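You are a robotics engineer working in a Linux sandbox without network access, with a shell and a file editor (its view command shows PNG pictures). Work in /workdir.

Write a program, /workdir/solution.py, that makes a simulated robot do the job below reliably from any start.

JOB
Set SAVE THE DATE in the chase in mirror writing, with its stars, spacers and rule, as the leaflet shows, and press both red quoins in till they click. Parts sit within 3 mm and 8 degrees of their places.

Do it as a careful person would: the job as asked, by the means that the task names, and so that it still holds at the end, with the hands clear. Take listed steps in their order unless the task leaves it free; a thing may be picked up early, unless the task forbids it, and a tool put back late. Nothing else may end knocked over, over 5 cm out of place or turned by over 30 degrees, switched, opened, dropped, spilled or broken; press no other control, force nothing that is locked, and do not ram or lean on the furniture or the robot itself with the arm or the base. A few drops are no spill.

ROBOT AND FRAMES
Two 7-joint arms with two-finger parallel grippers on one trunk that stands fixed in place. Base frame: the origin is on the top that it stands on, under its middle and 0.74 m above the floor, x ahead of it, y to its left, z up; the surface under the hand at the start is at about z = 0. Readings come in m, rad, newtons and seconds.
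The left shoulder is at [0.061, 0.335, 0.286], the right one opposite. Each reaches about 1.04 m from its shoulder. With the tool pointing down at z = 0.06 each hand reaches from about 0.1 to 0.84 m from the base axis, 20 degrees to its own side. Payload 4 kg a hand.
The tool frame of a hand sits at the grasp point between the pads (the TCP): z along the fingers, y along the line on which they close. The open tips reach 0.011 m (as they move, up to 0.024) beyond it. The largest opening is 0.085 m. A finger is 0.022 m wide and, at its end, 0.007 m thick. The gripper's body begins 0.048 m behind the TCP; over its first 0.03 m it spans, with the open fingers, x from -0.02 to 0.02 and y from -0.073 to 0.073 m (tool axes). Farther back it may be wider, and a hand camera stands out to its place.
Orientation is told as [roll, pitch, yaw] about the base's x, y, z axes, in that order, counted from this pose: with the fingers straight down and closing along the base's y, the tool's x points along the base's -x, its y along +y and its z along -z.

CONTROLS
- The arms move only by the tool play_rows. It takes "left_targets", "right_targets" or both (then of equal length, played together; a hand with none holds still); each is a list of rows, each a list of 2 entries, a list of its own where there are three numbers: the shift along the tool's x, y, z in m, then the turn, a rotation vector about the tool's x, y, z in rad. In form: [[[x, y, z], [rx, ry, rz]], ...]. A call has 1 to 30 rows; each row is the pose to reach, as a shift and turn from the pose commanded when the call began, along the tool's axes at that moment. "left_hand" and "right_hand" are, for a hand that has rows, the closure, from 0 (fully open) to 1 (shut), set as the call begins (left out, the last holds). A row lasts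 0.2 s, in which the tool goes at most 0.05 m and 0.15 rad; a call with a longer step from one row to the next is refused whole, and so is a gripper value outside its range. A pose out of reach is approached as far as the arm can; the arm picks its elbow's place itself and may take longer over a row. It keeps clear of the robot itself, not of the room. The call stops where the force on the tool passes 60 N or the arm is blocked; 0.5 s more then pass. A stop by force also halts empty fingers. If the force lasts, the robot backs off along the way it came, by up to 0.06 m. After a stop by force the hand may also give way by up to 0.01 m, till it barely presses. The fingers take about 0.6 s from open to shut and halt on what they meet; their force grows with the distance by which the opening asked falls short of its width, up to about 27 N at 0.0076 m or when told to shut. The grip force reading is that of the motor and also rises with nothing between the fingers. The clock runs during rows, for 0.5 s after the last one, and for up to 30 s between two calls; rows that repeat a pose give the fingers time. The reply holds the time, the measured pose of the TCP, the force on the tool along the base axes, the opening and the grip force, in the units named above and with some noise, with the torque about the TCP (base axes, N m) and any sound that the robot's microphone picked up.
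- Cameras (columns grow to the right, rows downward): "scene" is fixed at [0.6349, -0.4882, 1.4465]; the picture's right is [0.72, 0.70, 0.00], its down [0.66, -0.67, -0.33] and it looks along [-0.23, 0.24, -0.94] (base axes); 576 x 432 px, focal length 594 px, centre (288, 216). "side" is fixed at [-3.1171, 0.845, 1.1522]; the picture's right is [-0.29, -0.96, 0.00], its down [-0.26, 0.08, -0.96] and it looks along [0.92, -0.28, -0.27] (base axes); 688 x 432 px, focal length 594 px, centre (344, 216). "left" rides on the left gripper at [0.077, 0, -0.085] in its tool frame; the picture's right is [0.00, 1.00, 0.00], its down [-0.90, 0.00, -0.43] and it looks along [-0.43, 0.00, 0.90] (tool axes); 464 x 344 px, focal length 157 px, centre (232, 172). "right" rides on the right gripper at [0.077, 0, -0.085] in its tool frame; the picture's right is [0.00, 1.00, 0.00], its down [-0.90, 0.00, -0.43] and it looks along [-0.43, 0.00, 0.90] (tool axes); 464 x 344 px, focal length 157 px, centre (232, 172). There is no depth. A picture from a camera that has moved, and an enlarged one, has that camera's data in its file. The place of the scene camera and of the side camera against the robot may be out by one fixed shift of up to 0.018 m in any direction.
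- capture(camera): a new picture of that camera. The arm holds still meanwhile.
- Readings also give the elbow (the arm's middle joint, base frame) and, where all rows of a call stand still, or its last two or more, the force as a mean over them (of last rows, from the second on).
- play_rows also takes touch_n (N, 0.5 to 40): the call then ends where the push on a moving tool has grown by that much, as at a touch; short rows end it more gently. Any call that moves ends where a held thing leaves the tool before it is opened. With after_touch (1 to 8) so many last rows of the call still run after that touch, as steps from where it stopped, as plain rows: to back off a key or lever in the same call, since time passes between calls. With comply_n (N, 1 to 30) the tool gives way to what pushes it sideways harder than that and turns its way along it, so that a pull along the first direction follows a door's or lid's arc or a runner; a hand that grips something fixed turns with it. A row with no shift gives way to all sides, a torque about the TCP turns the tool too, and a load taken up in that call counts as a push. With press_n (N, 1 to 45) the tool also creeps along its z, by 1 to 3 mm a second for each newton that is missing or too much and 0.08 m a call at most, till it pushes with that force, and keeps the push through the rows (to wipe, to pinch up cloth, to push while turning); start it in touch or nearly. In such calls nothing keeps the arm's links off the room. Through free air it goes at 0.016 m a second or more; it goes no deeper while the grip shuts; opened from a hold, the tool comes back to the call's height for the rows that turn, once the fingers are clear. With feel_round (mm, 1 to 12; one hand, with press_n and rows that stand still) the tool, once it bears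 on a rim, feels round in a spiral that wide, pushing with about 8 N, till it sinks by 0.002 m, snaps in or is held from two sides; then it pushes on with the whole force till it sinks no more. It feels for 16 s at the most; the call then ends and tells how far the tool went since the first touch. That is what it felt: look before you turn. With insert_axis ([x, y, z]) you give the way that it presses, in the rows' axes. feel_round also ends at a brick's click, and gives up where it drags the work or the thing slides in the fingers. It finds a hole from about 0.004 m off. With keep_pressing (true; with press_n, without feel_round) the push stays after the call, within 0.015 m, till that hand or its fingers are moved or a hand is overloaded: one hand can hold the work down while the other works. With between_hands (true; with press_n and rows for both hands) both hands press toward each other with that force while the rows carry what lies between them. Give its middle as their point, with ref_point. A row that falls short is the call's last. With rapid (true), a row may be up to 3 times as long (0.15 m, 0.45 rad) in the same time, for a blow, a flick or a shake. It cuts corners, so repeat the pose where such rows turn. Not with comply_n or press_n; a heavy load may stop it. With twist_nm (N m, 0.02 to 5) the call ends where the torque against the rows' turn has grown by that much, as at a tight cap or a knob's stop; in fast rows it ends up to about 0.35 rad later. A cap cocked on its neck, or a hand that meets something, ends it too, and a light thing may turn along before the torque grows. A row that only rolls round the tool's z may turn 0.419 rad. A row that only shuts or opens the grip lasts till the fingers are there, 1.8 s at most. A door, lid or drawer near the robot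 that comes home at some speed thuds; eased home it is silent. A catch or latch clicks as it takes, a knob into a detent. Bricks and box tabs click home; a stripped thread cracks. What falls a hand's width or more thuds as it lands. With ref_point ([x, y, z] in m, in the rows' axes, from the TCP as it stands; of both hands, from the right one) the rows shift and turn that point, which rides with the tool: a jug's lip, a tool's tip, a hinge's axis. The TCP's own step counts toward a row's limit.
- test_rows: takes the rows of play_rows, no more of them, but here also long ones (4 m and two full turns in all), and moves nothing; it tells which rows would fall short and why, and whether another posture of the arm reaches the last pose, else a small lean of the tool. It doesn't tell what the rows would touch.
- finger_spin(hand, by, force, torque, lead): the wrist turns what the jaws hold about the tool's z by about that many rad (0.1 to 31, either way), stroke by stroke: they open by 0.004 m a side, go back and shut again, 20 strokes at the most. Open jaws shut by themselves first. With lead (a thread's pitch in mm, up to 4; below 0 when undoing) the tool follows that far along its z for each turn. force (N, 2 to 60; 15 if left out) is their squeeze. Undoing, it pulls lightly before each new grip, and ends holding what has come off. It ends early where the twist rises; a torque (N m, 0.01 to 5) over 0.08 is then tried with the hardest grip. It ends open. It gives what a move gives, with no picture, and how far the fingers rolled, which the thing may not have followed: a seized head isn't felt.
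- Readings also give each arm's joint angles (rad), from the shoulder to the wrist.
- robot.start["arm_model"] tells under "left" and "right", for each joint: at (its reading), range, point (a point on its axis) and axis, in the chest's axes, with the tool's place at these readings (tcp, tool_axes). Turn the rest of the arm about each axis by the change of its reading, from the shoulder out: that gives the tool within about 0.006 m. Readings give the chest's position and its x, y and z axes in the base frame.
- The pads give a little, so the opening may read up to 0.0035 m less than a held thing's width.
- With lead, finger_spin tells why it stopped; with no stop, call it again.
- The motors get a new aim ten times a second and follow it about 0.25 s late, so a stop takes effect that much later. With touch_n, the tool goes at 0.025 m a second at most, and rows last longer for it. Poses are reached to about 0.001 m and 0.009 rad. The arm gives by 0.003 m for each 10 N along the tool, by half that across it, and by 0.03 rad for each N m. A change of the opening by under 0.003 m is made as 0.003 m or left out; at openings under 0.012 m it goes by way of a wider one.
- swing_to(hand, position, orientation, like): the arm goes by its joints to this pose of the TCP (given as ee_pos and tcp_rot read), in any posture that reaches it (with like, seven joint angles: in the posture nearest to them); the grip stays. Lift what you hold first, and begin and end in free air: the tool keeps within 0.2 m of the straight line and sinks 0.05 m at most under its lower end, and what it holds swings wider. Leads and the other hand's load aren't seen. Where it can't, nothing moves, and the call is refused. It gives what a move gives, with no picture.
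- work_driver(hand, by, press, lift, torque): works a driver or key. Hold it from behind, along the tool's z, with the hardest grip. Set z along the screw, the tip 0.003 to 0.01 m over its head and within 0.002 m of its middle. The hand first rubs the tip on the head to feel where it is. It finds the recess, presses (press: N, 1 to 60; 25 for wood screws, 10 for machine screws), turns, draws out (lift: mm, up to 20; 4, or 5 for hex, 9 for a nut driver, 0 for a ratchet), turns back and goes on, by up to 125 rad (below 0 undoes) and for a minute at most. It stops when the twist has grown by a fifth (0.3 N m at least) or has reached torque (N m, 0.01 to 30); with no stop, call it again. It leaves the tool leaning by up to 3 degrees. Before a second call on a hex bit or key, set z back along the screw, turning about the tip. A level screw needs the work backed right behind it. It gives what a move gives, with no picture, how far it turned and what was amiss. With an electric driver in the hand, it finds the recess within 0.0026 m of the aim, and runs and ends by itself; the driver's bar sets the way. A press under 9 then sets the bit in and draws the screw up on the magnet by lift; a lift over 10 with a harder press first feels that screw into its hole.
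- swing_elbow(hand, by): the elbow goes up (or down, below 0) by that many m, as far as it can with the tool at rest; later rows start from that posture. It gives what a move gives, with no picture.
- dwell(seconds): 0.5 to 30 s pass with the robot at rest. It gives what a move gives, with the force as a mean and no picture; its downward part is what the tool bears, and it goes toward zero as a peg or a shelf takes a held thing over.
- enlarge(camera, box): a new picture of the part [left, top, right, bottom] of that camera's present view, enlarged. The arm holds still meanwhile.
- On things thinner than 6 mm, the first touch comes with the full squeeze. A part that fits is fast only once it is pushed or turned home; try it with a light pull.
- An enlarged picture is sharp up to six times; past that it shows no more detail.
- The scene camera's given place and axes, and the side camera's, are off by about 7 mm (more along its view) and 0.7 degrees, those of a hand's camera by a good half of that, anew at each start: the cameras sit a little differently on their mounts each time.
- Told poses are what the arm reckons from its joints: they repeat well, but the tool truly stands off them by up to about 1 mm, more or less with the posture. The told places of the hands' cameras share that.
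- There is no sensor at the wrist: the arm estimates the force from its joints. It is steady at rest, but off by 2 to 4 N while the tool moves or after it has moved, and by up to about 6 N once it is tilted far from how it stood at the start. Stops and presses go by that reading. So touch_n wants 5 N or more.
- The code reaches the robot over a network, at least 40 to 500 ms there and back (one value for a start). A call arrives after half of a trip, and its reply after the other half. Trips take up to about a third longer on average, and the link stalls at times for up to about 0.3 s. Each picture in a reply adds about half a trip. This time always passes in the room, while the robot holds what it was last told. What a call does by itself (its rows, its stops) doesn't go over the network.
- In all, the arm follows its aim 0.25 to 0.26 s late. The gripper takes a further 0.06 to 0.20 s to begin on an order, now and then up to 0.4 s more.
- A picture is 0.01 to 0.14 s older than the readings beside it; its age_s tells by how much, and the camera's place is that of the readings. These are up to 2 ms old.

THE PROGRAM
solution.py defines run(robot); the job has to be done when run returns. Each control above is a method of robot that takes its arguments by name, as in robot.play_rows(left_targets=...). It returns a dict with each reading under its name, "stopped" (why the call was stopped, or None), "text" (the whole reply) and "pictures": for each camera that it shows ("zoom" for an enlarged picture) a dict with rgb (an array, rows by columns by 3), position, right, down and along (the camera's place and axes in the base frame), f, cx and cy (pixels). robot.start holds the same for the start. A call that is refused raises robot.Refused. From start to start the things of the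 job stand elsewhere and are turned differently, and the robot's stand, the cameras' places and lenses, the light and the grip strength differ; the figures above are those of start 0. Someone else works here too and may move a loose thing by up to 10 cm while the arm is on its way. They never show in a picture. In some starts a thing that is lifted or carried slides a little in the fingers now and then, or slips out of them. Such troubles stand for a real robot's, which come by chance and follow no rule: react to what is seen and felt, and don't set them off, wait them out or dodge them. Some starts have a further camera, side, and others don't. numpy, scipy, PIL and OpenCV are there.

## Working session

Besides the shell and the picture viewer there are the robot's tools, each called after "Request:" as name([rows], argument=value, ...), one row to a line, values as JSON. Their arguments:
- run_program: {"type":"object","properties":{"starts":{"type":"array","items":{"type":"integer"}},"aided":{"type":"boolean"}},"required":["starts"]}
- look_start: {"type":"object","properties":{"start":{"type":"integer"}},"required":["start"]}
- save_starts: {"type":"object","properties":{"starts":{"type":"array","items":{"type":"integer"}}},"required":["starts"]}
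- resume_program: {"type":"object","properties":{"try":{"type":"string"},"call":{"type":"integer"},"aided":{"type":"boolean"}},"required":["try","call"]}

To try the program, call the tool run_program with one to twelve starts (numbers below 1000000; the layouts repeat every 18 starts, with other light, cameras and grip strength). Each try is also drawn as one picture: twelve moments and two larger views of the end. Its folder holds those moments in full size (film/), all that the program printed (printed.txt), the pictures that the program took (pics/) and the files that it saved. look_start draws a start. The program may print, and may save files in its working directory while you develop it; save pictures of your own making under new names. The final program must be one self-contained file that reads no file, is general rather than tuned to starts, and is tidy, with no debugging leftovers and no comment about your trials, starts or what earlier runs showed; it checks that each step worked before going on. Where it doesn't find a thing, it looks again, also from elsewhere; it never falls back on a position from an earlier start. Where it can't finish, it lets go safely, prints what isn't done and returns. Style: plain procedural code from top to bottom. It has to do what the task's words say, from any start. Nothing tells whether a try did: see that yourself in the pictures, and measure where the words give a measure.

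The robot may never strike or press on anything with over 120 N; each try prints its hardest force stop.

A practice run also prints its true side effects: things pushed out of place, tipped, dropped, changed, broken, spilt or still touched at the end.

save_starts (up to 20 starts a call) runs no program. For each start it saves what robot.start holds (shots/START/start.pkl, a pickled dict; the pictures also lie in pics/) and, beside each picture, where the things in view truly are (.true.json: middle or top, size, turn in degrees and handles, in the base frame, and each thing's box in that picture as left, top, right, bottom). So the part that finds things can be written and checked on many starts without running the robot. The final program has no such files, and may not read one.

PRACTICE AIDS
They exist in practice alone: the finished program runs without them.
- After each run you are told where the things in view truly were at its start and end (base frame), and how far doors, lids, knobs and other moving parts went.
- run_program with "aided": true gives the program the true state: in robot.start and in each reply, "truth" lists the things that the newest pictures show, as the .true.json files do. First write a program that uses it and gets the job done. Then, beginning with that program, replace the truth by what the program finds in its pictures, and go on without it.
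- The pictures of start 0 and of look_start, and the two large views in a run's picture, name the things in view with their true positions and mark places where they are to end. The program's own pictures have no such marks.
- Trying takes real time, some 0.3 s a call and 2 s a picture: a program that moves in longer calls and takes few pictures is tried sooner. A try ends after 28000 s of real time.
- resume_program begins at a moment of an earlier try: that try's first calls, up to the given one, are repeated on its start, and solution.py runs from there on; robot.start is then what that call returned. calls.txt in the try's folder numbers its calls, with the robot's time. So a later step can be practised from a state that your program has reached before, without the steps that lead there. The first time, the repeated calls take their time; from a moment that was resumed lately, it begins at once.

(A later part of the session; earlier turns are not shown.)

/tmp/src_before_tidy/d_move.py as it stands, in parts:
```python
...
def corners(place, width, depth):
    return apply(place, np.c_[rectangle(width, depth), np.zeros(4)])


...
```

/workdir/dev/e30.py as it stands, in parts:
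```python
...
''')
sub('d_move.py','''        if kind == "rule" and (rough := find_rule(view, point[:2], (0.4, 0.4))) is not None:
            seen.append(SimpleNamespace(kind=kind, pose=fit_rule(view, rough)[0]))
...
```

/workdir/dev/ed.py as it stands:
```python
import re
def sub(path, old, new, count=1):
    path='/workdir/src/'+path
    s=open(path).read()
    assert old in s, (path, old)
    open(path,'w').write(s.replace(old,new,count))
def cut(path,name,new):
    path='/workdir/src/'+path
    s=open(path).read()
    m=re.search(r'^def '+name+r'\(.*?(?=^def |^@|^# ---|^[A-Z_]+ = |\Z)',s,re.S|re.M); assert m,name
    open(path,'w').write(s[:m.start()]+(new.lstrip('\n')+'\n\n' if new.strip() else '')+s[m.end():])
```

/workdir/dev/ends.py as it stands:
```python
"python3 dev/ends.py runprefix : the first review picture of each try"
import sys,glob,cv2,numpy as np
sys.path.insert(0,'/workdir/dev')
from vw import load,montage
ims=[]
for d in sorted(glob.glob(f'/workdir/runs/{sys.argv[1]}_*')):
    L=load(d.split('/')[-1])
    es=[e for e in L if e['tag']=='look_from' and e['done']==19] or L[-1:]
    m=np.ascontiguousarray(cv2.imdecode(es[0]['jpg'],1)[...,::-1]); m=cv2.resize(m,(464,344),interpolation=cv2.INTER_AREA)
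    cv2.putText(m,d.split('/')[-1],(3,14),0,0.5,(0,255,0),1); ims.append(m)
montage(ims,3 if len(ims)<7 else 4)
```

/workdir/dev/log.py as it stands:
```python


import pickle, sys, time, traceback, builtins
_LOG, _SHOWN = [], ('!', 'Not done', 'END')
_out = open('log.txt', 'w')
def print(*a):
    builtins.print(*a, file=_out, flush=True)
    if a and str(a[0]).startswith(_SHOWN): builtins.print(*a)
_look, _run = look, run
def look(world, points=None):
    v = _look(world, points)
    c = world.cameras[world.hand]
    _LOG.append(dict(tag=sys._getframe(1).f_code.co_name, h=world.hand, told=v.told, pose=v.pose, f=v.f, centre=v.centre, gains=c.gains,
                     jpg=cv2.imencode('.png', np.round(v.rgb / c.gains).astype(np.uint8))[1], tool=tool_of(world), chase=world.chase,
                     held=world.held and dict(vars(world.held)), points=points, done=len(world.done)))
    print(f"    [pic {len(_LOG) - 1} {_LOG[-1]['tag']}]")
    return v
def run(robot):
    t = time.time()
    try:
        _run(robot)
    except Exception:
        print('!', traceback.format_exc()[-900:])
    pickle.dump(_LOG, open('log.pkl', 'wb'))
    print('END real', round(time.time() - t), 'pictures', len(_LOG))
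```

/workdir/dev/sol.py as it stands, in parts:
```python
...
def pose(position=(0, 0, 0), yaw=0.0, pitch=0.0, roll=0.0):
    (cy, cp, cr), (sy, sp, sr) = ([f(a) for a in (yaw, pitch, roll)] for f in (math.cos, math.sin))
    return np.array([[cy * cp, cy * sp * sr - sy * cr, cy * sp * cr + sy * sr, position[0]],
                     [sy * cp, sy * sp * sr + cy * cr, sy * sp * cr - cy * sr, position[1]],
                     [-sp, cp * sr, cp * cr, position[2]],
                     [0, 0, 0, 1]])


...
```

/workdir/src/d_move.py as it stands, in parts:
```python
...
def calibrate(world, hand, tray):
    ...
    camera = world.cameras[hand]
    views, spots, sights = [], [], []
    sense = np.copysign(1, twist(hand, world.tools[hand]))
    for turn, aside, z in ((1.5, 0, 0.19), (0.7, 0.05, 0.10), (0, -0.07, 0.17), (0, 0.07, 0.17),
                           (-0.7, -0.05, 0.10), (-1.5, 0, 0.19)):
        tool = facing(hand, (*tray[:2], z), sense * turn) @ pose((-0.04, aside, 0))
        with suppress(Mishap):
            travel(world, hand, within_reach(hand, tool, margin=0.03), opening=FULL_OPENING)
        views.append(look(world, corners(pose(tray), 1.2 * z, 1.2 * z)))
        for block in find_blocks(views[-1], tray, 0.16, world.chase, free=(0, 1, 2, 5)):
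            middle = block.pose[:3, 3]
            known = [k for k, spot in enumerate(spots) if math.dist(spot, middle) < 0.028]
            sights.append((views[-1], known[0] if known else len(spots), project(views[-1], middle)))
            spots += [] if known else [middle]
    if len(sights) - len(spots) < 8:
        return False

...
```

```bash
cd /workdir && sed -n 1,36p runs/026_start63/log.txt | cut -c1-700 | grep -v travel; grep -n -B14 -A6 "mishap at 168" runs/026_start65/log.txt | cut -c1-230; python3 dev/vw.py 026_start63 'calibrate|survey' 4 0.7
```

```text
  4.3 left hand out of reach, approached as far as the arm can: row 1
    [pic 0 raise_hands]
  13.1 right hand out of reach, approached as far as the arm can: row 1
    [pic 1 raise_hands]
    [pic 2 survey]
    [pic 3 calibrate]
    [pic 4 calibrate]
    [pic 5 calibrate]
    [pic 6 calibrate]
    [pic 7 calibrate]
    [pic 8 calibrate]
calibrated left [ 1.1  -4.34  4.24  4.25 -4.08  4.93] median 0.122 sights 53 spots 11
    [pic 9 calibrate]
    [pic 10 calibrate]
    [pic 11 calibrate]
    [pic 12 calibrate]
    [pic 13 calibrate]
    [pic 14 calibrate]
calibrated right [-1.9   0.14  8.75 -6.4   5.52 -4.08] median 0.082 sights 40 spots 9
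chase [ 0.2721 -0.028   0.018 ] 80.75700193632915 trays [array([0.385, 0.249, 0.   ]), array([ 0.276, -0.325,  0.   ])] {'left': (0.35, 0.45, 0.48), 'right': (0.35, -0.45, 0.48)}
loose spacer(0.383,0.219,-93) quoin(0.446,0.160,-92) V(0.449,0.217,-94) N(0.381,0.161,-90) A(0.318,0.279,-84) A(0.384,0.277,-97) O(0.320,0.337,-87) E(0.450,0.275,-90) E(0.315,0.163,-98) spacer(0.317,0.221,-97) star(0.386,0.335,-87) T(0.247,-0.428,-63) quoin(0.227,-0.373,-69) spacer(0.185,-0.265,-60) E(0.350,-0.326,-70) S(0.268,-0.296,-69) R(0.329,-0.272,-60) T(0.288,-0.350,-75) H(0.309,-0.404,-69) star(0.247,-0.241,-61) rule(0.466,0.036,-123)
S: left cost 2.11 pick [-0.  0.] twist 0.0 clock 66.8
    [pic 15 sight]
76-    [pic 25 locate_held]
77-  tilted [[-2.3, 0.1, -2.2], [-0.0, 16.9, 3.9]] support 0.99
78-  held [[0.0, -0.1, 0.7], [0.0, -0.0, 5.1]] support 0.77 in view x -4.14
79-  mouth [[-0.3, -0.3, -0.5], [-2.0, 0.0, 1.7]]
80-  down [[0.4, 0.4, 0.4], [-2.0, 0.0, 1.7]] F [-0.2, 1.1, 1.0]
81-  slid [[0.9, 0.0, 1.0], [-2.0, 0.0, 1.7]] F [-0.8, 0.0, 0.0]
82-    [pic 26 check]
83-  support V 0.96
84-  check V [[0.3, 0.1, 0.0], [0.0, 0.0, -8.7]]
85-E: left cost 0.00 pick [-0.  0.] twist -1.3 clock 157.8
86-   travel left [0.311 0.188 0.082] sag -0.000 q [0.492, 0.379, -0.031, 2.332, 0.033, 0.428, 1.272]
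87-    [pic 27 sight]
88-  seen E off [-1.1 -0.   0. ] turn -0.3
89-  gripped 0.0 for 0.0254 err [[-0.2, -0.6, -0.2], [2.0, 5.0, -2.4]]
90:! mishap at 168.1: the fingers did not close on the E
91-   travel left [0.32  0.249 0.21 ] sag 0.001 q [0.353, 0.045, 0.052, 2.159, 0.002, 0.939, 1.415]
92-    [pic 28 look_from]
93-   travel left [0.276 0.284 0.12 ] sag 0.000 q [0.265, 0.148, 0.075, 2.468, -0.028, 0.529, 1.62]
94-    [pic 29 look_from]
95-   travel left [0.461 0.243 0.12 ] sag 0.001 q [0.269, 0.485, 0.087, 1.902, -0.063, 0.763, 1.641]
96-    [pic 30 look_from]
```

View /workdir/v/a.png

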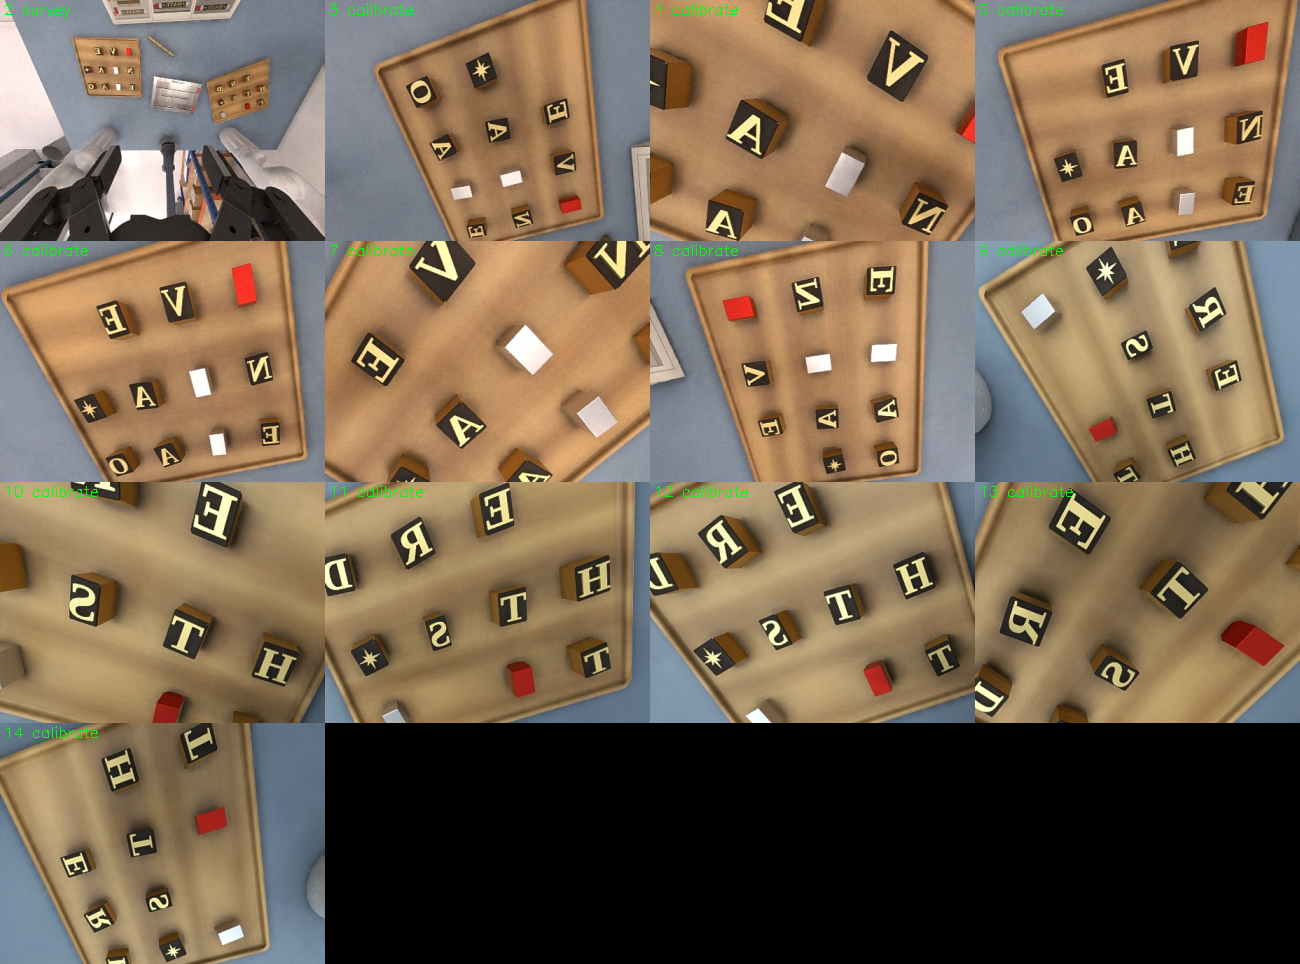

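```bash
cd /workdir && python3 - <<'E'
import sys; sys.path.insert(0,'dev')
from ed import sub
sub('d_move.py','corners(pose(tray), 1.2 * z, 1.2 * z)','corners(pose(tray), 1.45 * z, 1.45 * z)')
E
grep -n "1.45 \* z" src/*.py; python3 dev/build.py dev/log.py; grep -h "^calibrated" runs/026_*/log.txt
```

```text
src/d_move.py:262:        views.append(look(world, corners(pose(tray), 1.45 * z, 1.45 * z)))
calibrated left [-0.22  3.23 -8.31  4.16 -1.55 -1.98] median 0.071 sights 55 spots 11
calibrated right [-0.84 -2.27  8.38  3.89 -2.8  -4.49] median 0.096 sights 45 spots 10
calibrated left [ -2.79  -1.53 -11.13  -3.12  -0.47   6.5 ] median 0.112 sights 54 spots 11
calibrated right [-0.65 -0.05 -0.37  2.06 -5.42  0.32] median 0.094 sights 46 spots 10
calibrated left [ 0.81 -0.58  1.59  5.08  1.84 -0.24] median 0.072 sights 52 spots 11
calibrated right [ -2.23  -1.48   2.43 -11.92  -3.43  -2.32] median 0.099 sights 48 spots 10
calibrated left [ -0.13  -0.57   0.43   4.84  -0.04 -10.18] median 0.086 sights 55 spots 11
calibrated right [ 3.59  3.54  2.43 -7.64  0.72  1.38] median 0.078 sights 49 spots 10
calibrated left [-0.95  1.96 -7.52  2.36  1.99  5.88] median 0.076 sights 54 spots 11
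calibrated right [ 0.8  -0.12  7.75 -2.05  5.31  2.6 ] median 0.096 sights 48 spots 10
calibrated left [ 1.1  -4.34  4.24  4.25 -4.08  4.93] median 0.122 sights 53 spots 11
calibrated right [-1.9   0.14  8.75 -6.4   5.52 -4.08] median 0.082 sights 40 spots 9
calibrated left [ 3.02  1.92  0.47  5.35 -0.67  3.64] median 0.117 sights 51 spots 11
calibrated right [ 2.17  0.89 -0.5  -3.08 -6.02  2.88] median 0.065 sights 44 spots 10
calibrated left [ 3.69  3.76  5.04 -5.32  3.76 -4.87] median 0.150 sights 52 spots 11
calibrated right [ 1.99 -0.62 -1.97 -5.2  -1.62  7.45] median 0.066 sights 47 spots 10
```

Request:
run_program(starts=[66,67,68,69,70,71,81,72])

```text
start 66: the program ran to its end; ended at 648 s after 371 calls; force stops 0; side effects: none; picture: runs/027_start66/film.png
truly, at the start (base frame, m): type chase middle [0.328, 0.023, 0.009], turned -97.0 degrees; letter s block middle [0.275, -0.23, 0.017], turned -78.0 degrees; letter a block middle [0.216, 0.342, 0.017], turned -72.0 degrees; letter v block middle [0.356, 0.31, 0.017], turned -82.0 degrees; letter e block middle [0.345, 0.367, 0.017], turned -78.0 degrees; spacer block middle [0.198, -0.187, 0.015], turned -69.0 degrees; letter t block middle [0.287, -0.287, 0.017], turned -84.0 degrees; letter h block middle [0.299, -0.343, 0.017], turned -77.0 degrees; letter e block middle [0.352, -0.273, 0.017], turned -79.0 degrees; spacer block middle [0.291, 0.298, 0.015], turned -80.0 degrees; star block middle [0.27, 0.412, 0.017], turned -74.0 degrees; letter d block middle [0.327, -0.159, 0.017], turned -86.0 degrees; letter a block middle [0.28, 0.355, 0.017], turned -85.0 degrees; letter t block middle [0.235, -0.357, 0.017], turned -71.0 degrees; letter e block middle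 [0.238, 0.228, 0.017], turned -85.0 degrees; star block middle [0.263, -0.173, 0.017], turned -69.0 degrees
truly, at the end (base frame, m): type chase middle [0.328, 0.023, 0.009], turned -97.0 degrees; letter s block middle [0.36, -0.063, 0.02], turned -97.0 degrees; letter a block middle [0.363, -0.044, 0.02], turned -97.0 degrees; letter v block middle [0.365, -0.021, 0.02], turned -97.0 degrees; letter e block middle [0.368, 0.0, 0.02], turned -97.0 degrees; spacer block middle [0.369, 0.018, 0.018], turned -97.0 degrees; letter t block middle [0.371, 0.036, 0.02], turned -97.0 degrees; letter h block middle [0.375, 0.058, 0.02], turned -97.0 degrees; letter e block middle [0.377, 0.08, 0.02], turned -97.0 degrees; spacer block middle [0.277, -0.053, 0.018], turned -97.0 degrees; star block middle [0.291, 0.072, 0.02], turned -97.0 degrees; letter d block middle [0.281, -0.012, 0.02], turned -97.0 degrees; letter a block middle [0.284, 0.009, 0.02], turned -97.0 degrees; letter t block middle [0.287, 0.031, 0.02], turned -97.0 degrees; letter e block middle [0.289, 0.051, 0.02], turned -97.0 degrees; star block middle [0.279, -0.034, 0.02], turned -97.0 degrees
! mishap at 378.3: the T is not where it was
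! inspect T at [ 0.269 -0.306] views 5 score 1.16 pos [ 0.269 -0.306  0.026] up [ 0. -0.  1.] strangers [[0.269, -0.306, 0.026]]
! 604.1 heard: snap
! 634.2 heard: snap
END real 836 pictures 99

start 67: the program ran to its end; ended at 532 s after 340 calls; force stops 0; side effects: none; picture: runs/027_start67/film.png
truly, at the start (base frame, m): type chase middle [0.319, -0.039, 0.009], turned -106.0 degrees; letter s block middle [0.336, -0.308, 0.017], turned -98.0 degrees; letter a block middle [0.235, 0.315, 0.017], turned -92.0 degrees; letter v block middle [0.356, 0.235, 0.017], turned -102.0 degrees; letter e block middle [0.365, 0.293, 0.017], turned -99.0 degrees; spacer block middle [0.279, -0.242, 0.015], turned -89.0 degrees; letter t block middle [0.328, -0.366, 0.017], turned -104.0 degrees; letter h block middle [0.319, -0.423, 0.017], turned -98.0 degrees; letter e block middle [0.393, -0.375, 0.017], turned -99.0 degrees; spacer block middle [0.29, 0.246, 0.015], turned -101.0 degrees; star block middle [0.31, 0.361, 0.017], turned -95.0 degrees; letter d block middle [0.409, -0.26, 0.017], turned -107.0 degrees; letter a block middle [0.3, 0.304, 0.017], turned -105.0 degrees; letter t block middle [0.254, -0.414, 0.017], turned -92.0 degrees; letter e block middle [0.216, 0.2, 0.017], turned -106.0 degrees; star block middle [0.344, -0.251, 0.017], turned -90.0 degrees
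truly, at the end (base frame, m): type chase middle [0.319, -0.039, 0.009], turned -106.0 degrees; letter s block middle [0.337, -0.129, 0.02], turned -106.0 degrees; letter a block middle [0.273, -0.045, 0.02], turned -105.0 degrees; letter v block middle [0.349, -0.088, 0.02], turned -106.0 degrees; letter e block middle [0.355, -0.067, 0.02], turned -106.0 degrees; spacer block middle [0.257, -0.106, 0.018], turned -106.0 degrees; letter t block middle [0.364, -0.032, 0.02], turned -106.0 degrees; letter h block middle [0.37, -0.011, 0.02], turned -106.0 degrees; letter e block middle [0.376, 0.01, 0.02], turned -106.0 degrees; spacer block middle [0.359, -0.05, 0.018], turned 74.0 degrees; star block middle [0.29, 0.016, 0.02], turned -105.0 degrees; letter d block middle [0.267, -0.066, 0.02], turned -105.0 degrees; letter a block middle [0.343, -0.11, 0.02], turned -106.0 degrees; letter t block middle [0.279, -0.024, 0.02], turned -105.0 degrees; letter e block middle [0.285, -0.005, 0.02], turned -105.0 degrees; star block middle [0.261, -0.087, 0.02], turned -105.0 degrees
! 491.5 heard: snap
! 520.2 heard: snap
END real 769 pictures 92

start 68: the program ran to its end; ended at 629 s after 369 calls; force stops 0; side effects: none; picture: runs/027_start68/film.png
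truly, at the start (base frame, m): type chase middle [0.242, 0.181, 0.009], turned -5.0 degrees; letter s block middle [0.32, -0.111, 0.017], turned -104.0 degrees; letter a block middle [0.285, 0.487, 0.017], turned -94.0 degrees; letter v block middle [0.404, 0.404, 0.017], turned -104.0 degrees; letter e block middle [0.415, 0.461, 0.017], turned -100.0 degrees; spacer block middle [0.269, -0.039, 0.015], turned -95.0 degrees; letter t block middle [0.306, -0.167, 0.017], turned -110.0 degrees; letter h block middle [0.293, -0.223, 0.017], turned -103.0 degrees; letter e block middle [0.37, -0.183, 0.017], turned -105.0 degrees; spacer block middle [0.339, 0.417, 0.015], turned -102.0 degrees; star block middle [0.361, 0.531, 0.017], turned -96.0 degrees; letter d block middle [0.398, -0.07, 0.017], turned -112.0 degrees; letter a block middle [0.35, 0.474, 0.017], turned -107.0 degrees; letter t block middle [0.229, -0.208, 0.017], turned -97.0 degrees; letter e block middle [0.263, 0.373, 0.017], turned -107.0 degrees; star block middle [0.334, -0.054, 0.017], turned -95.0 degrees
truly, at the end (base frame, m): type chase middle [0.242, 0.181, 0.009], turned -5.0 degrees; letter s block middle [0.327, 0.215, 0.02], turned -5.0 degrees; letter a block middle [0.308, 0.217, 0.02], turned -5.0 degrees; letter v block middle [0.285, 0.219, 0.02], turned -5.0 degrees; letter e block middle [0.264, 0.222, 0.02], turned -5.0 degrees; spacer block middle [0.246, 0.223, 0.018], turned 175.0 degrees; letter t block middle [0.228, 0.225, 0.02], turned -5.0 degrees; letter h block middle [0.205, 0.227, 0.02], turned -5.0 degrees; letter e block middle [0.184, 0.229, 0.02], turned -5.0 degrees; spacer block middle [0.319, 0.132, 0.018], turned 175.0 degrees; star block middle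 [0.194, 0.144, 0.02], turned -5.0 degrees; letter d block middle [0.278, 0.136, 0.02], turned -5.0 degrees; letter a block middle [0.256, 0.138, 0.02], turned -5.0 degrees; letter t block middle [0.235, 0.14, 0.02], turned -5.0 degrees; letter e block middle [0.215, 0.142, 0.02], turned -5.0 degrees; star block middle [0.3, 0.134, 0.02], turned -5.0 degrees
! 562.1 heard: snap
! 615.5 heard: snap
END real 896 pictures 94

start 69: the program ran to its end; ended at 694 s after 368 calls; force stops 0; side effects: none; picture: runs/027_start69/film.png
truly, at the start (base frame, m): type chase middle [0.216, 0.05, 0.009], turned -20.0 degrees; letter s block middle [0.36, -0.214, 0.017], turned -91.0 degrees; letter a block middle [0.26, 0.383, 0.017], turned -64.0 degrees; letter v block middle [0.403, 0.37, 0.017], turned -74.0 degrees; letter e block middle [0.385, 0.425, 0.017], turned -70.0 degrees; spacer block middle [0.296, -0.155, 0.015], turned -82.0 degrees; letter t block middle [0.359, -0.272, 0.017], turned -97.0 degrees; letter h block middle [0.358, -0.33, 0.017], turned -91.0 degrees; letter e block middle [0.425, -0.274, 0.017], turned -92.0 degrees; spacer block middle [0.341, 0.349, 0.015], turned -73.0 degrees; star block middle [0.304, 0.459, 0.017], turned -67.0 degrees; letter d block middle [0.428, -0.158, 0.017], turned -100.0 degrees; letter a block middle [0.322, 0.404, 0.017], turned -77.0 degrees; letter t block middle [0.292, -0.329, 0.017], turned -85.0 degrees; letter e block middle [0.297, 0.273, 0.017], turned -78.0 degrees; star block middle [0.362, -0.156, 0.017], turned -83.0 degrees
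truly, at the end (base frame, m): type chase middle [0.216, 0.05, 0.009], turned -20.0 degrees; letter s block middle [0.307, 0.062, 0.02], turned -20.0 degrees; letter a block middle [0.219, 0.005, 0.02], turned -20.0 degrees; letter v block middle [0.267, 0.076, 0.02], turned -20.0 degrees; letter e block middle [0.247, 0.083, 0.02], turned -20.0 degrees; spacer block middle [0.278, -0.017, 0.018], turned 160.0 degrees; letter t block middle [0.213, 0.096, 0.02], turned -20.0 degrees; letter h block middle [0.192, 0.104, 0.02], turned -20.0 degrees; letter e block middle [0.172, 0.111, 0.02], turned -20.0 degrees; spacer block middle [0.23, 0.089, 0.018], turned -20.0 degrees; star block middle [0.159, 0.026, 0.02], turned -20.0 degrees; letter d block middle [0.24, -0.003, 0.02], turned -20.0 degrees; letter a block middle [0.289, 0.068, 0.02], turned -20.0 degrees; letter t block middle [0.199, 0.012, 0.02], turned -20.0 degrees; letter e block middle [0.179, 0.019, 0.02], turned -20.0 degrees; star block middle [0.26, -0.011, 0.02], turned -20.0 degrees
! mishap at 93.9: the fingers did not close on the S
! inspect S at [ 0.301 -0.195] views 5 score 1.22 pos [ 0.301 -0.195  0.026] up [-0. -0.  1.] strangers [[0.301, -0.195, 0.026]]
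! 632.1 heard: snap
! 675.7 heard: snap
END real 900 pictures 99

start 70: the program ran to its end; ended at 621 s after 366 calls; force stops 0; side effects: none; picture: runs/027_start70/film.png
truly, at the start (base frame, m): type chase middle [0.294, -0.024, 0.009], turned -1.0 degrees; letter s block middle [0.304, -0.306, 0.017], turned -72.0 degrees; letter a block middle [0.275, 0.308, 0.017], turned -86.0 degrees; letter v block middle [0.404, 0.244, 0.017], turned -95.0 degrees; letter e block middle [0.407, 0.301, 0.017], turned -92.0 degrees; spacer block middle [0.223, -0.271, 0.015], turned -63.0 degrees; letter t block middle [0.322, -0.361, 0.017], turned -78.0 degrees; letter h block middle [0.34, -0.416, 0.017], turned -71.0 degrees; letter e block middle [0.385, -0.34, 0.017], turned -73.0 degrees; spacer block middle [0.338, 0.247, 0.015], turned -94.0 degrees; star block middle [0.344, 0.363, 0.017], turned -88.0 degrees; letter d block middle [0.348, -0.23, 0.017], turned -80.0 degrees; letter a block middle [0.341, 0.305, 0.017], turned -99.0 degrees; letter t block middle [0.277, -0.436, 0.017], turned -65.0 degrees; letter e block middle [0.269, 0.192, 0.017], turned -99.0 degrees; star block middle [0.285, -0.251, 0.017], turned -63.0 degrees
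truly, at the end (base frame, m): type chase middle [0.294, -0.024, 0.009], turned -1.0 degrees; letter s block middle [0.376, 0.017, 0.02], turned -1.0 degrees; letter a block middle [0.312, -0.066, 0.02], turned -1.0 degrees; letter v block middle [0.334, 0.017, 0.02], turned -1.0 degrees; letter e block middle [0.313, 0.018, 0.02], turned -1.0 degrees; spacer block middle [0.229, -0.065, 0.018], turned -1.0 degrees; letter t block middle [0.276, 0.018, 0.02], turned -1.0 degrees; letter h block middle [0.254, 0.018, 0.02], turned -1.0 degrees; letter e block middle [0.232, 0.019, 0.02], turned -1.0 degrees; spacer block middle [0.295, 0.018, 0.018], turned -1.0 degrees; star block middle [0.356, -0.067, 0.02], turned -1.0 degrees; letter d block middle [0.334, -0.067, 0.02], turned -1.0 degrees; letter a block middle [0.357, 0.018, 0.02], turned -1.0 degrees; letter t block middle [0.29, -0.066, 0.02], turned -1.0 degrees; letter e block middle [0.27, -0.066, 0.02], turned -1.0 degrees; star block middle [0.249, -0.065, 0.02], turned -1.0 degrees
! mishap at 164.8: the spacer has moved
! chase doubted [[0.0011, -0.0001, 0.0], [0.0, 0.0, 0.0066]]
! 564.2 heard: snap
! 607.5 heard: snap
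END real 833 pictures 96

start 71: the program ran to its end; ended at 663 s after 347 calls; force stops 0; side effects: none; picture: runs/027_start71/film.png
truly, at the start (base frame, m): type chase middle [0.361, -0.03, 0.009], turned -101.0 degrees; letter s block middle [0.351, -0.308, 0.017], turned -102.0 degrees; letter a block middle [0.239, 0.301, 0.017], turned -85.0 degrees; letter v block middle [0.368, 0.238, 0.017], turned -95.0 degrees; letter e block middle [0.371, 0.296, 0.017], turned -91.0 degrees; spacer block middle [0.297, -0.238, 0.015], turned -92.0 degrees; letter t block middle [0.339, -0.365, 0.017], turned -108.0 degrees; letter h block middle [0.327, -0.422, 0.017], turned -101.0 degrees; letter e block middle [0.404, -0.378, 0.017], turned -102.0 degrees; spacer block middle [0.302, 0.241, 0.015], turned -94.0 degrees; star block middle [0.307, 0.356, 0.017], turned -88.0 degrees; letter d block middle [0.427, -0.265, 0.017], turned -110.0 degrees; letter a block middle [0.305, 0.299, 0.017], turned -98.0 degrees; letter t block middle [0.263, -0.409, 0.017], turned -95.0 degrees; letter e block middle [0.234, 0.185, 0.017], turned -99.0 degrees; star block middle [0.362, -0.252, 0.017], turned -93.0 degrees
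truly, at the end (base frame, m): type chase middle [0.361, -0.03, 0.009], turned -101.0 degrees; letter s block middle [0.386, -0.118, 0.02], turned -101.0 degrees; letter a block middle [0.316, -0.04, 0.02], turned -101.0 degrees; letter v block middle [0.394, -0.077, 0.02], turned -101.0 degrees; letter e block middle [0.398, -0.056, 0.02], turned -101.0 degrees; spacer block middle [0.304, -0.102, 0.018], turned -101.0 degrees; letter t block middle [0.406, -0.02, 0.02], turned -101.0 degrees; letter h block middle [0.41, 0.001, 0.02], turned -101.0 degrees; letter e block middle [0.414, 0.023, 0.02], turned -101.0 degrees; spacer block middle [0.402, -0.039, 0.018], turned -101.0 degrees; star block middle [0.329, 0.022, 0.02], turned -101.0 degrees; letter d block middle [0.311, -0.062, 0.02], turned -101.0 degrees; letter a block middle [0.389, -0.099, 0.02], turned -101.0 degrees; letter t block middle [0.32, -0.019, 0.02], turned -101.0 degrees; letter e block middle [0.324, 0.001, 0.02], turned -101.0 degrees; star block middle [0.307, -0.083, 0.02], turned -101.0 degrees
! 599.8 heard: snap
! 645.7 heard: snap
END real 902 pictures 93

start 81: the program ran to its end; ended at 776 s after 450 calls; force stops 0; side effects: none; picture: runs/027_start81/film.png
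truly, at the start (base frame, m): type chase middle [0.273, -0.028, 0.009], turned 81.0 degrees; letter s block middle [0.267, -0.295, 0.017], turned -70.0 degrees; letter a block middle [0.319, 0.279, 0.017], turned -84.0 degrees; letter v block middle [0.449, 0.218, 0.017], turned -94.0 degrees; letter e block middle [0.451, 0.276, 0.017], turned -91.0 degrees; letter t block middle [0.287, -0.349, 0.017], turned -75.0 degrees; letter h block middle [0.308, -0.404, 0.017], turned -69.0 degrees; letter e block middle [0.349, -0.326, 0.017], turned -70.0 degrees; spacer block middle [0.383, 0.22, 0.015], turned -93.0 degrees; star block middle [0.386, 0.336, 0.017], turned -87.0 degrees; letter d block middle [0.308, -0.217, 0.017], turned -78.0 degrees; letter a block middle [0.385, 0.278, 0.017], turned -97.0 degrees; letter t block middle [0.246, -0.427, 0.017], turned -63.0 degrees; letter e block middle [0.316, 0.163, 0.017], turned -98.0 degrees; star block middle [0.246, -0.241, 0.017], turned -61.0 degrees; spacer block middle [0.317, 0.221, 0.015], turned -97.0 degrees
truly, at the end (base frame, m): type chase middle [0.273, -0.028, 0.009], turned 81.0 degrees; letter s block middle [0.244, 0.06, 0.02], turned 81.0 degrees; letter a block middle [0.317, -0.016, 0.02], turned 81.0 degrees; letter v block middle [0.237, 0.018, 0.02], turned 81.0 degrees; letter e block middle [0.234, -0.003, 0.02], turned 81.0 degrees; spacer block middle [0.304, -0.097, 0.018], turned -99.0 degrees; letter t block middle [0.229, -0.039, 0.02], turned 81.0 degrees; letter h block middle [0.225, -0.061, 0.02], turned 81.0 degrees; letter e block middle [0.222, -0.082, 0.02], turned 81.0 degrees; spacer block middle [0.232, -0.021, 0.018], turned -99.0 degrees; star block middle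 [0.324, 0.027, 0.02], turned 81.0 degrees; letter d block middle [0.32, 0.006, 0.02], turned 81.0 degrees; letter a block middle [0.241, 0.041, 0.02], turned 81.0 degrees; letter t block middle [0.313, -0.037, 0.02], turned 81.0 degrees; letter e block middle [0.311, -0.057, 0.02], turned 81.0 degrees; star block middle [0.307, -0.078, 0.02], turned 81.0 degrees
! mishap at 366.7: the D is not where it was
! inspect D at [ 0.288 -0.24 ] views 5 score 1.28 pos [ 0.288 -0.24   0.026] up [ 0. -0.  1.] strangers [[0.288, -0.24, 0.026]]
! mishap at 429.9: the A has slipped out of the fingers
! inspect A at [0.317 0.277] views 5 score 1.25 pos [0.317 0.277 0.026] up [0. 0. 1.] strangers [[0.317, 0.277, 0.026]]
! mishap at 625.6: the quoin has slipped out of the fingers
! inspect quoin at [ 0.229 -0.09 ] views 5 score 0.75 pos [ 0.247 -0.053  0.042] up [-0.03  0.67  0.74] strangers []
! quoin: left cost 2.41 pick [ 0.23 -0.03] twist 1.0 clock 639.3 relay steps 0 to [ 0.4  -0.04  0.  ] lean -0.50 twist -2.0
! inspect quoin at [ 0.402 -0.04 ] views 5 score 0.94 pos [ 0.401 -0.04   0.021] up [0. 0. 1.] strangers [[0.402, -0.04, 0.021]]
! 729.0 heard: snap
! 763.0 heard: snap
END real 1104 pictures 116

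start 72: the program ran to its end; ended at 645 s after 382 calls; force stops 0; side effects: none; picture: runs/027_start72/film.png
truly, at the start (base frame, m): type chase middle [0.281, -0.154, 0.009], turned -132.0 degrees; letter s block middle [0.435, -0.353, 0.017], turned -58.0 degrees; letter a block middle [0.087, 0.081, 0.017], turned -38.0 degrees; letter v block middle [0.222, 0.133, 0.017], turned -48.0 degrees; letter e block middle [0.181, 0.174, 0.017], turned -44.0 degrees; spacer block middle [0.348, -0.34, 0.015], turned -48.0 degrees; letter t block middle [0.466, -0.402, 0.017], turned -63.0 degrees; letter h block middle [0.498, -0.451, 0.017], turned -57.0 degrees; letter e block middle [0.522, -0.366, 0.017], turned -58.0 degrees; spacer block middle [0.175, 0.087, 0.015], turned -46.0 degrees; star block middle [0.093, 0.169, 0.017], turned -40.0 degrees; letter d block middle [0.459, -0.269, 0.017], turned -66.0 degrees; letter a block middle [0.134, 0.128, 0.017], turned -51.0 degrees; letter t block middle [0.442, -0.486, 0.017], turned -51.0 degrees; star block middle [0.404, -0.304, 0.017], turned -49.0 degrees; spacer block middle [0.128, 0.04, 0.015], turned -51.0 degrees
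truly, at the end (base frame, m): type chase middle [0.281, -0.154, 0.009], turned -132.0 degrees; letter s block middle [0.258, -0.243, 0.02], turned -132.0 degrees; letter a block middle [0.271, -0.229, 0.02], turned -132.0 degrees; letter v block middle [0.286, -0.212, 0.02], turned -132.0 degrees; letter e block middle [0.266, -0.108, 0.02], turned -132.0 degrees; spacer block middle [0.293, -0.078, 0.018], turned 48.0 degrees; letter t block middle [0.324, -0.169, 0.02], turned -132.0 degrees; letter h block middle [0.339, -0.152, 0.02], turned -132.0 degrees; letter e block middle [0.354, -0.136, 0.02], turned -132.0 degrees; spacer block middle [0.195, -0.186, 0.018], turned 48.0 degrees; star block middle [0.28, -0.093, 0.02], turned -132.0 degrees; letter d block middle [0.223, -0.156, 0.02], turned -132.0 degrees; letter a block middle [0.237, -0.14, 0.02], turned -132.0 degrees; letter t block middle [0.252, -0.123, 0.02], turned -132.0 degrees; letter e block middle [0.3, -0.196, 0.02], turned -132.0 degrees; star block middle [0.208, -0.172, 0.02], turned -132.0 degrees
! 593.9 heard: snap
! 631.9 heard: snap
END real 857 pictures 105
```

```bash
cd /workdir && grep -h "^calibrated" runs/027_*/log.txt; for d in runs/027_*; do echo $d $(grep "^loose" $d/log.txt | wc -w); done; python3 dev/ends.py 027; grep -B3 -A12 "quoin has slipped" runs/027_start81/log.txt | cut -c1-200
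```

```text
calibrated left [ 2.81 -3.4  -3.23  8.61  1.48 -1.75] median 0.062 sights 61 spots 11
calibrated right [-1.3   3.04 -5.   -1.59  0.24  4.65] median 0.107 sights 54 spots 10
calibrated left [-3.18  1.19  3.37  3.16  6.27  1.34] median 0.127 sights 60 spots 11
calibrated right [-2.24 -2.74 -5.47  2.18  3.78 -1.03] median 0.113 sights 56 spots 10
calibrated left [-2.53 -4.14  6.5  -5.82 -1.09  1.67] median 0.116 sights 56 spots 11
calibrated right [  0.91  -5.21   5.46 -11.55   3.4   -4.55] median 0.123 sights 47 spots 10
calibrated left [-3.53  2.1  -6.36 -0.02  5.2  -3.83] median 0.056 sights 60 spots 11
calibrated right [ 2.78 -1.96  2.26  2.07 -8.89  1.64] median 0.062 sights 53 spots 10
calibrated left [ 3.02  4.47  1.1  -2.58 -8.7   2.33] median 0.093 sights 60 spots 11
calibrated right [ 0.59 -3.61  2.13  1.53  2.53 -2.12] median 0.077 sights 53 spots 10
calibrated left [ 2.89  1.1  -7.35  3.38  1.33 -8.31] median 0.125 sights 62 spots 11
calibrated right [-0.51  7.12  1.77  1.1  -2.43 -1.65] median 0.097 sights 54 spots 10
calibrated left [-2.35  0.65  0.83  5.79  3.03 -1.9 ] median 0.081 sights 59 spots 11
calibrated right [ 0.67 -0.16  1.01 -6.04  9.46  5.11] median 0.129 sights 55 spots 10
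calibrated left [ 1.32  0.7   9.13  3.54 -0.06  2.95] median 0.085 sights 59 spots 11
calibrated right [2.66 2.97 4.76 2.36 4.14 2.96] median 0.100 sights 53 spots 10
runs/027_start66 23
runs/027_start67 23
runs/027_start68 23
runs/027_start69 23
runs/027_start70 23
runs/027_start71 23
runs/027_start72 23
runs/027_start81 24
  seen quoin off [-1.5 -1.2 -0. ] turn -0.2
  gripped 0.0253 for 0.0254 err [[-0.4, 0.4, -0.2], [4.0, -4.0, -2.5]]
  625.6 stopped in row 12 (left hand): the held thing left the tool; the commanded pose is now the measured one
! mishap at 625.6: the quoin has slipped out of the fingers
   travel left [ 0.23  -0.027  0.21 ] sag 0.003 q [0.853, 0.339, -0.356, 1.806, 0.138, 1.023, 0.332]
    [pic 96 look_from]
   travel left [0.158 0.002 0.12 ] sag 0.006 q [0.939, 0.41, -0.435, 2.101, 0.265, 0.688, 0.436]
    [pic 97 look_from]
   travel left [ 0.345 -0.081  0.12 ] sag 0.010 q [0.712, 0.686, -0.4, 1.58, 0.304, 0.939, 0.77]
    [pic 98 look_from]
   travel left [0.217 0.025 0.12 ] sag -0.000 q [1.098, 0.363, 0.0, 2.129, 0.01, 0.641, -0.714]
    [pic 99 look_from]
   travel left [ 0.14  -0.163  0.12 ] sag 0.001 q [1.414, 0.646, 0.014, 1.58, -0.014, 0.922, -1.009]
    [pic 100 look_from]
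! inspect quoin at [ 0.229 -0.09 ] views 5 score 0.75 pos [ 0.247 -0.053  0.042] up [-0.03  0.67  0.74] strangers []
  check quoin [[50.6, -20.3, 13.3], [43.5, -1124.9, -2930.4]]
```

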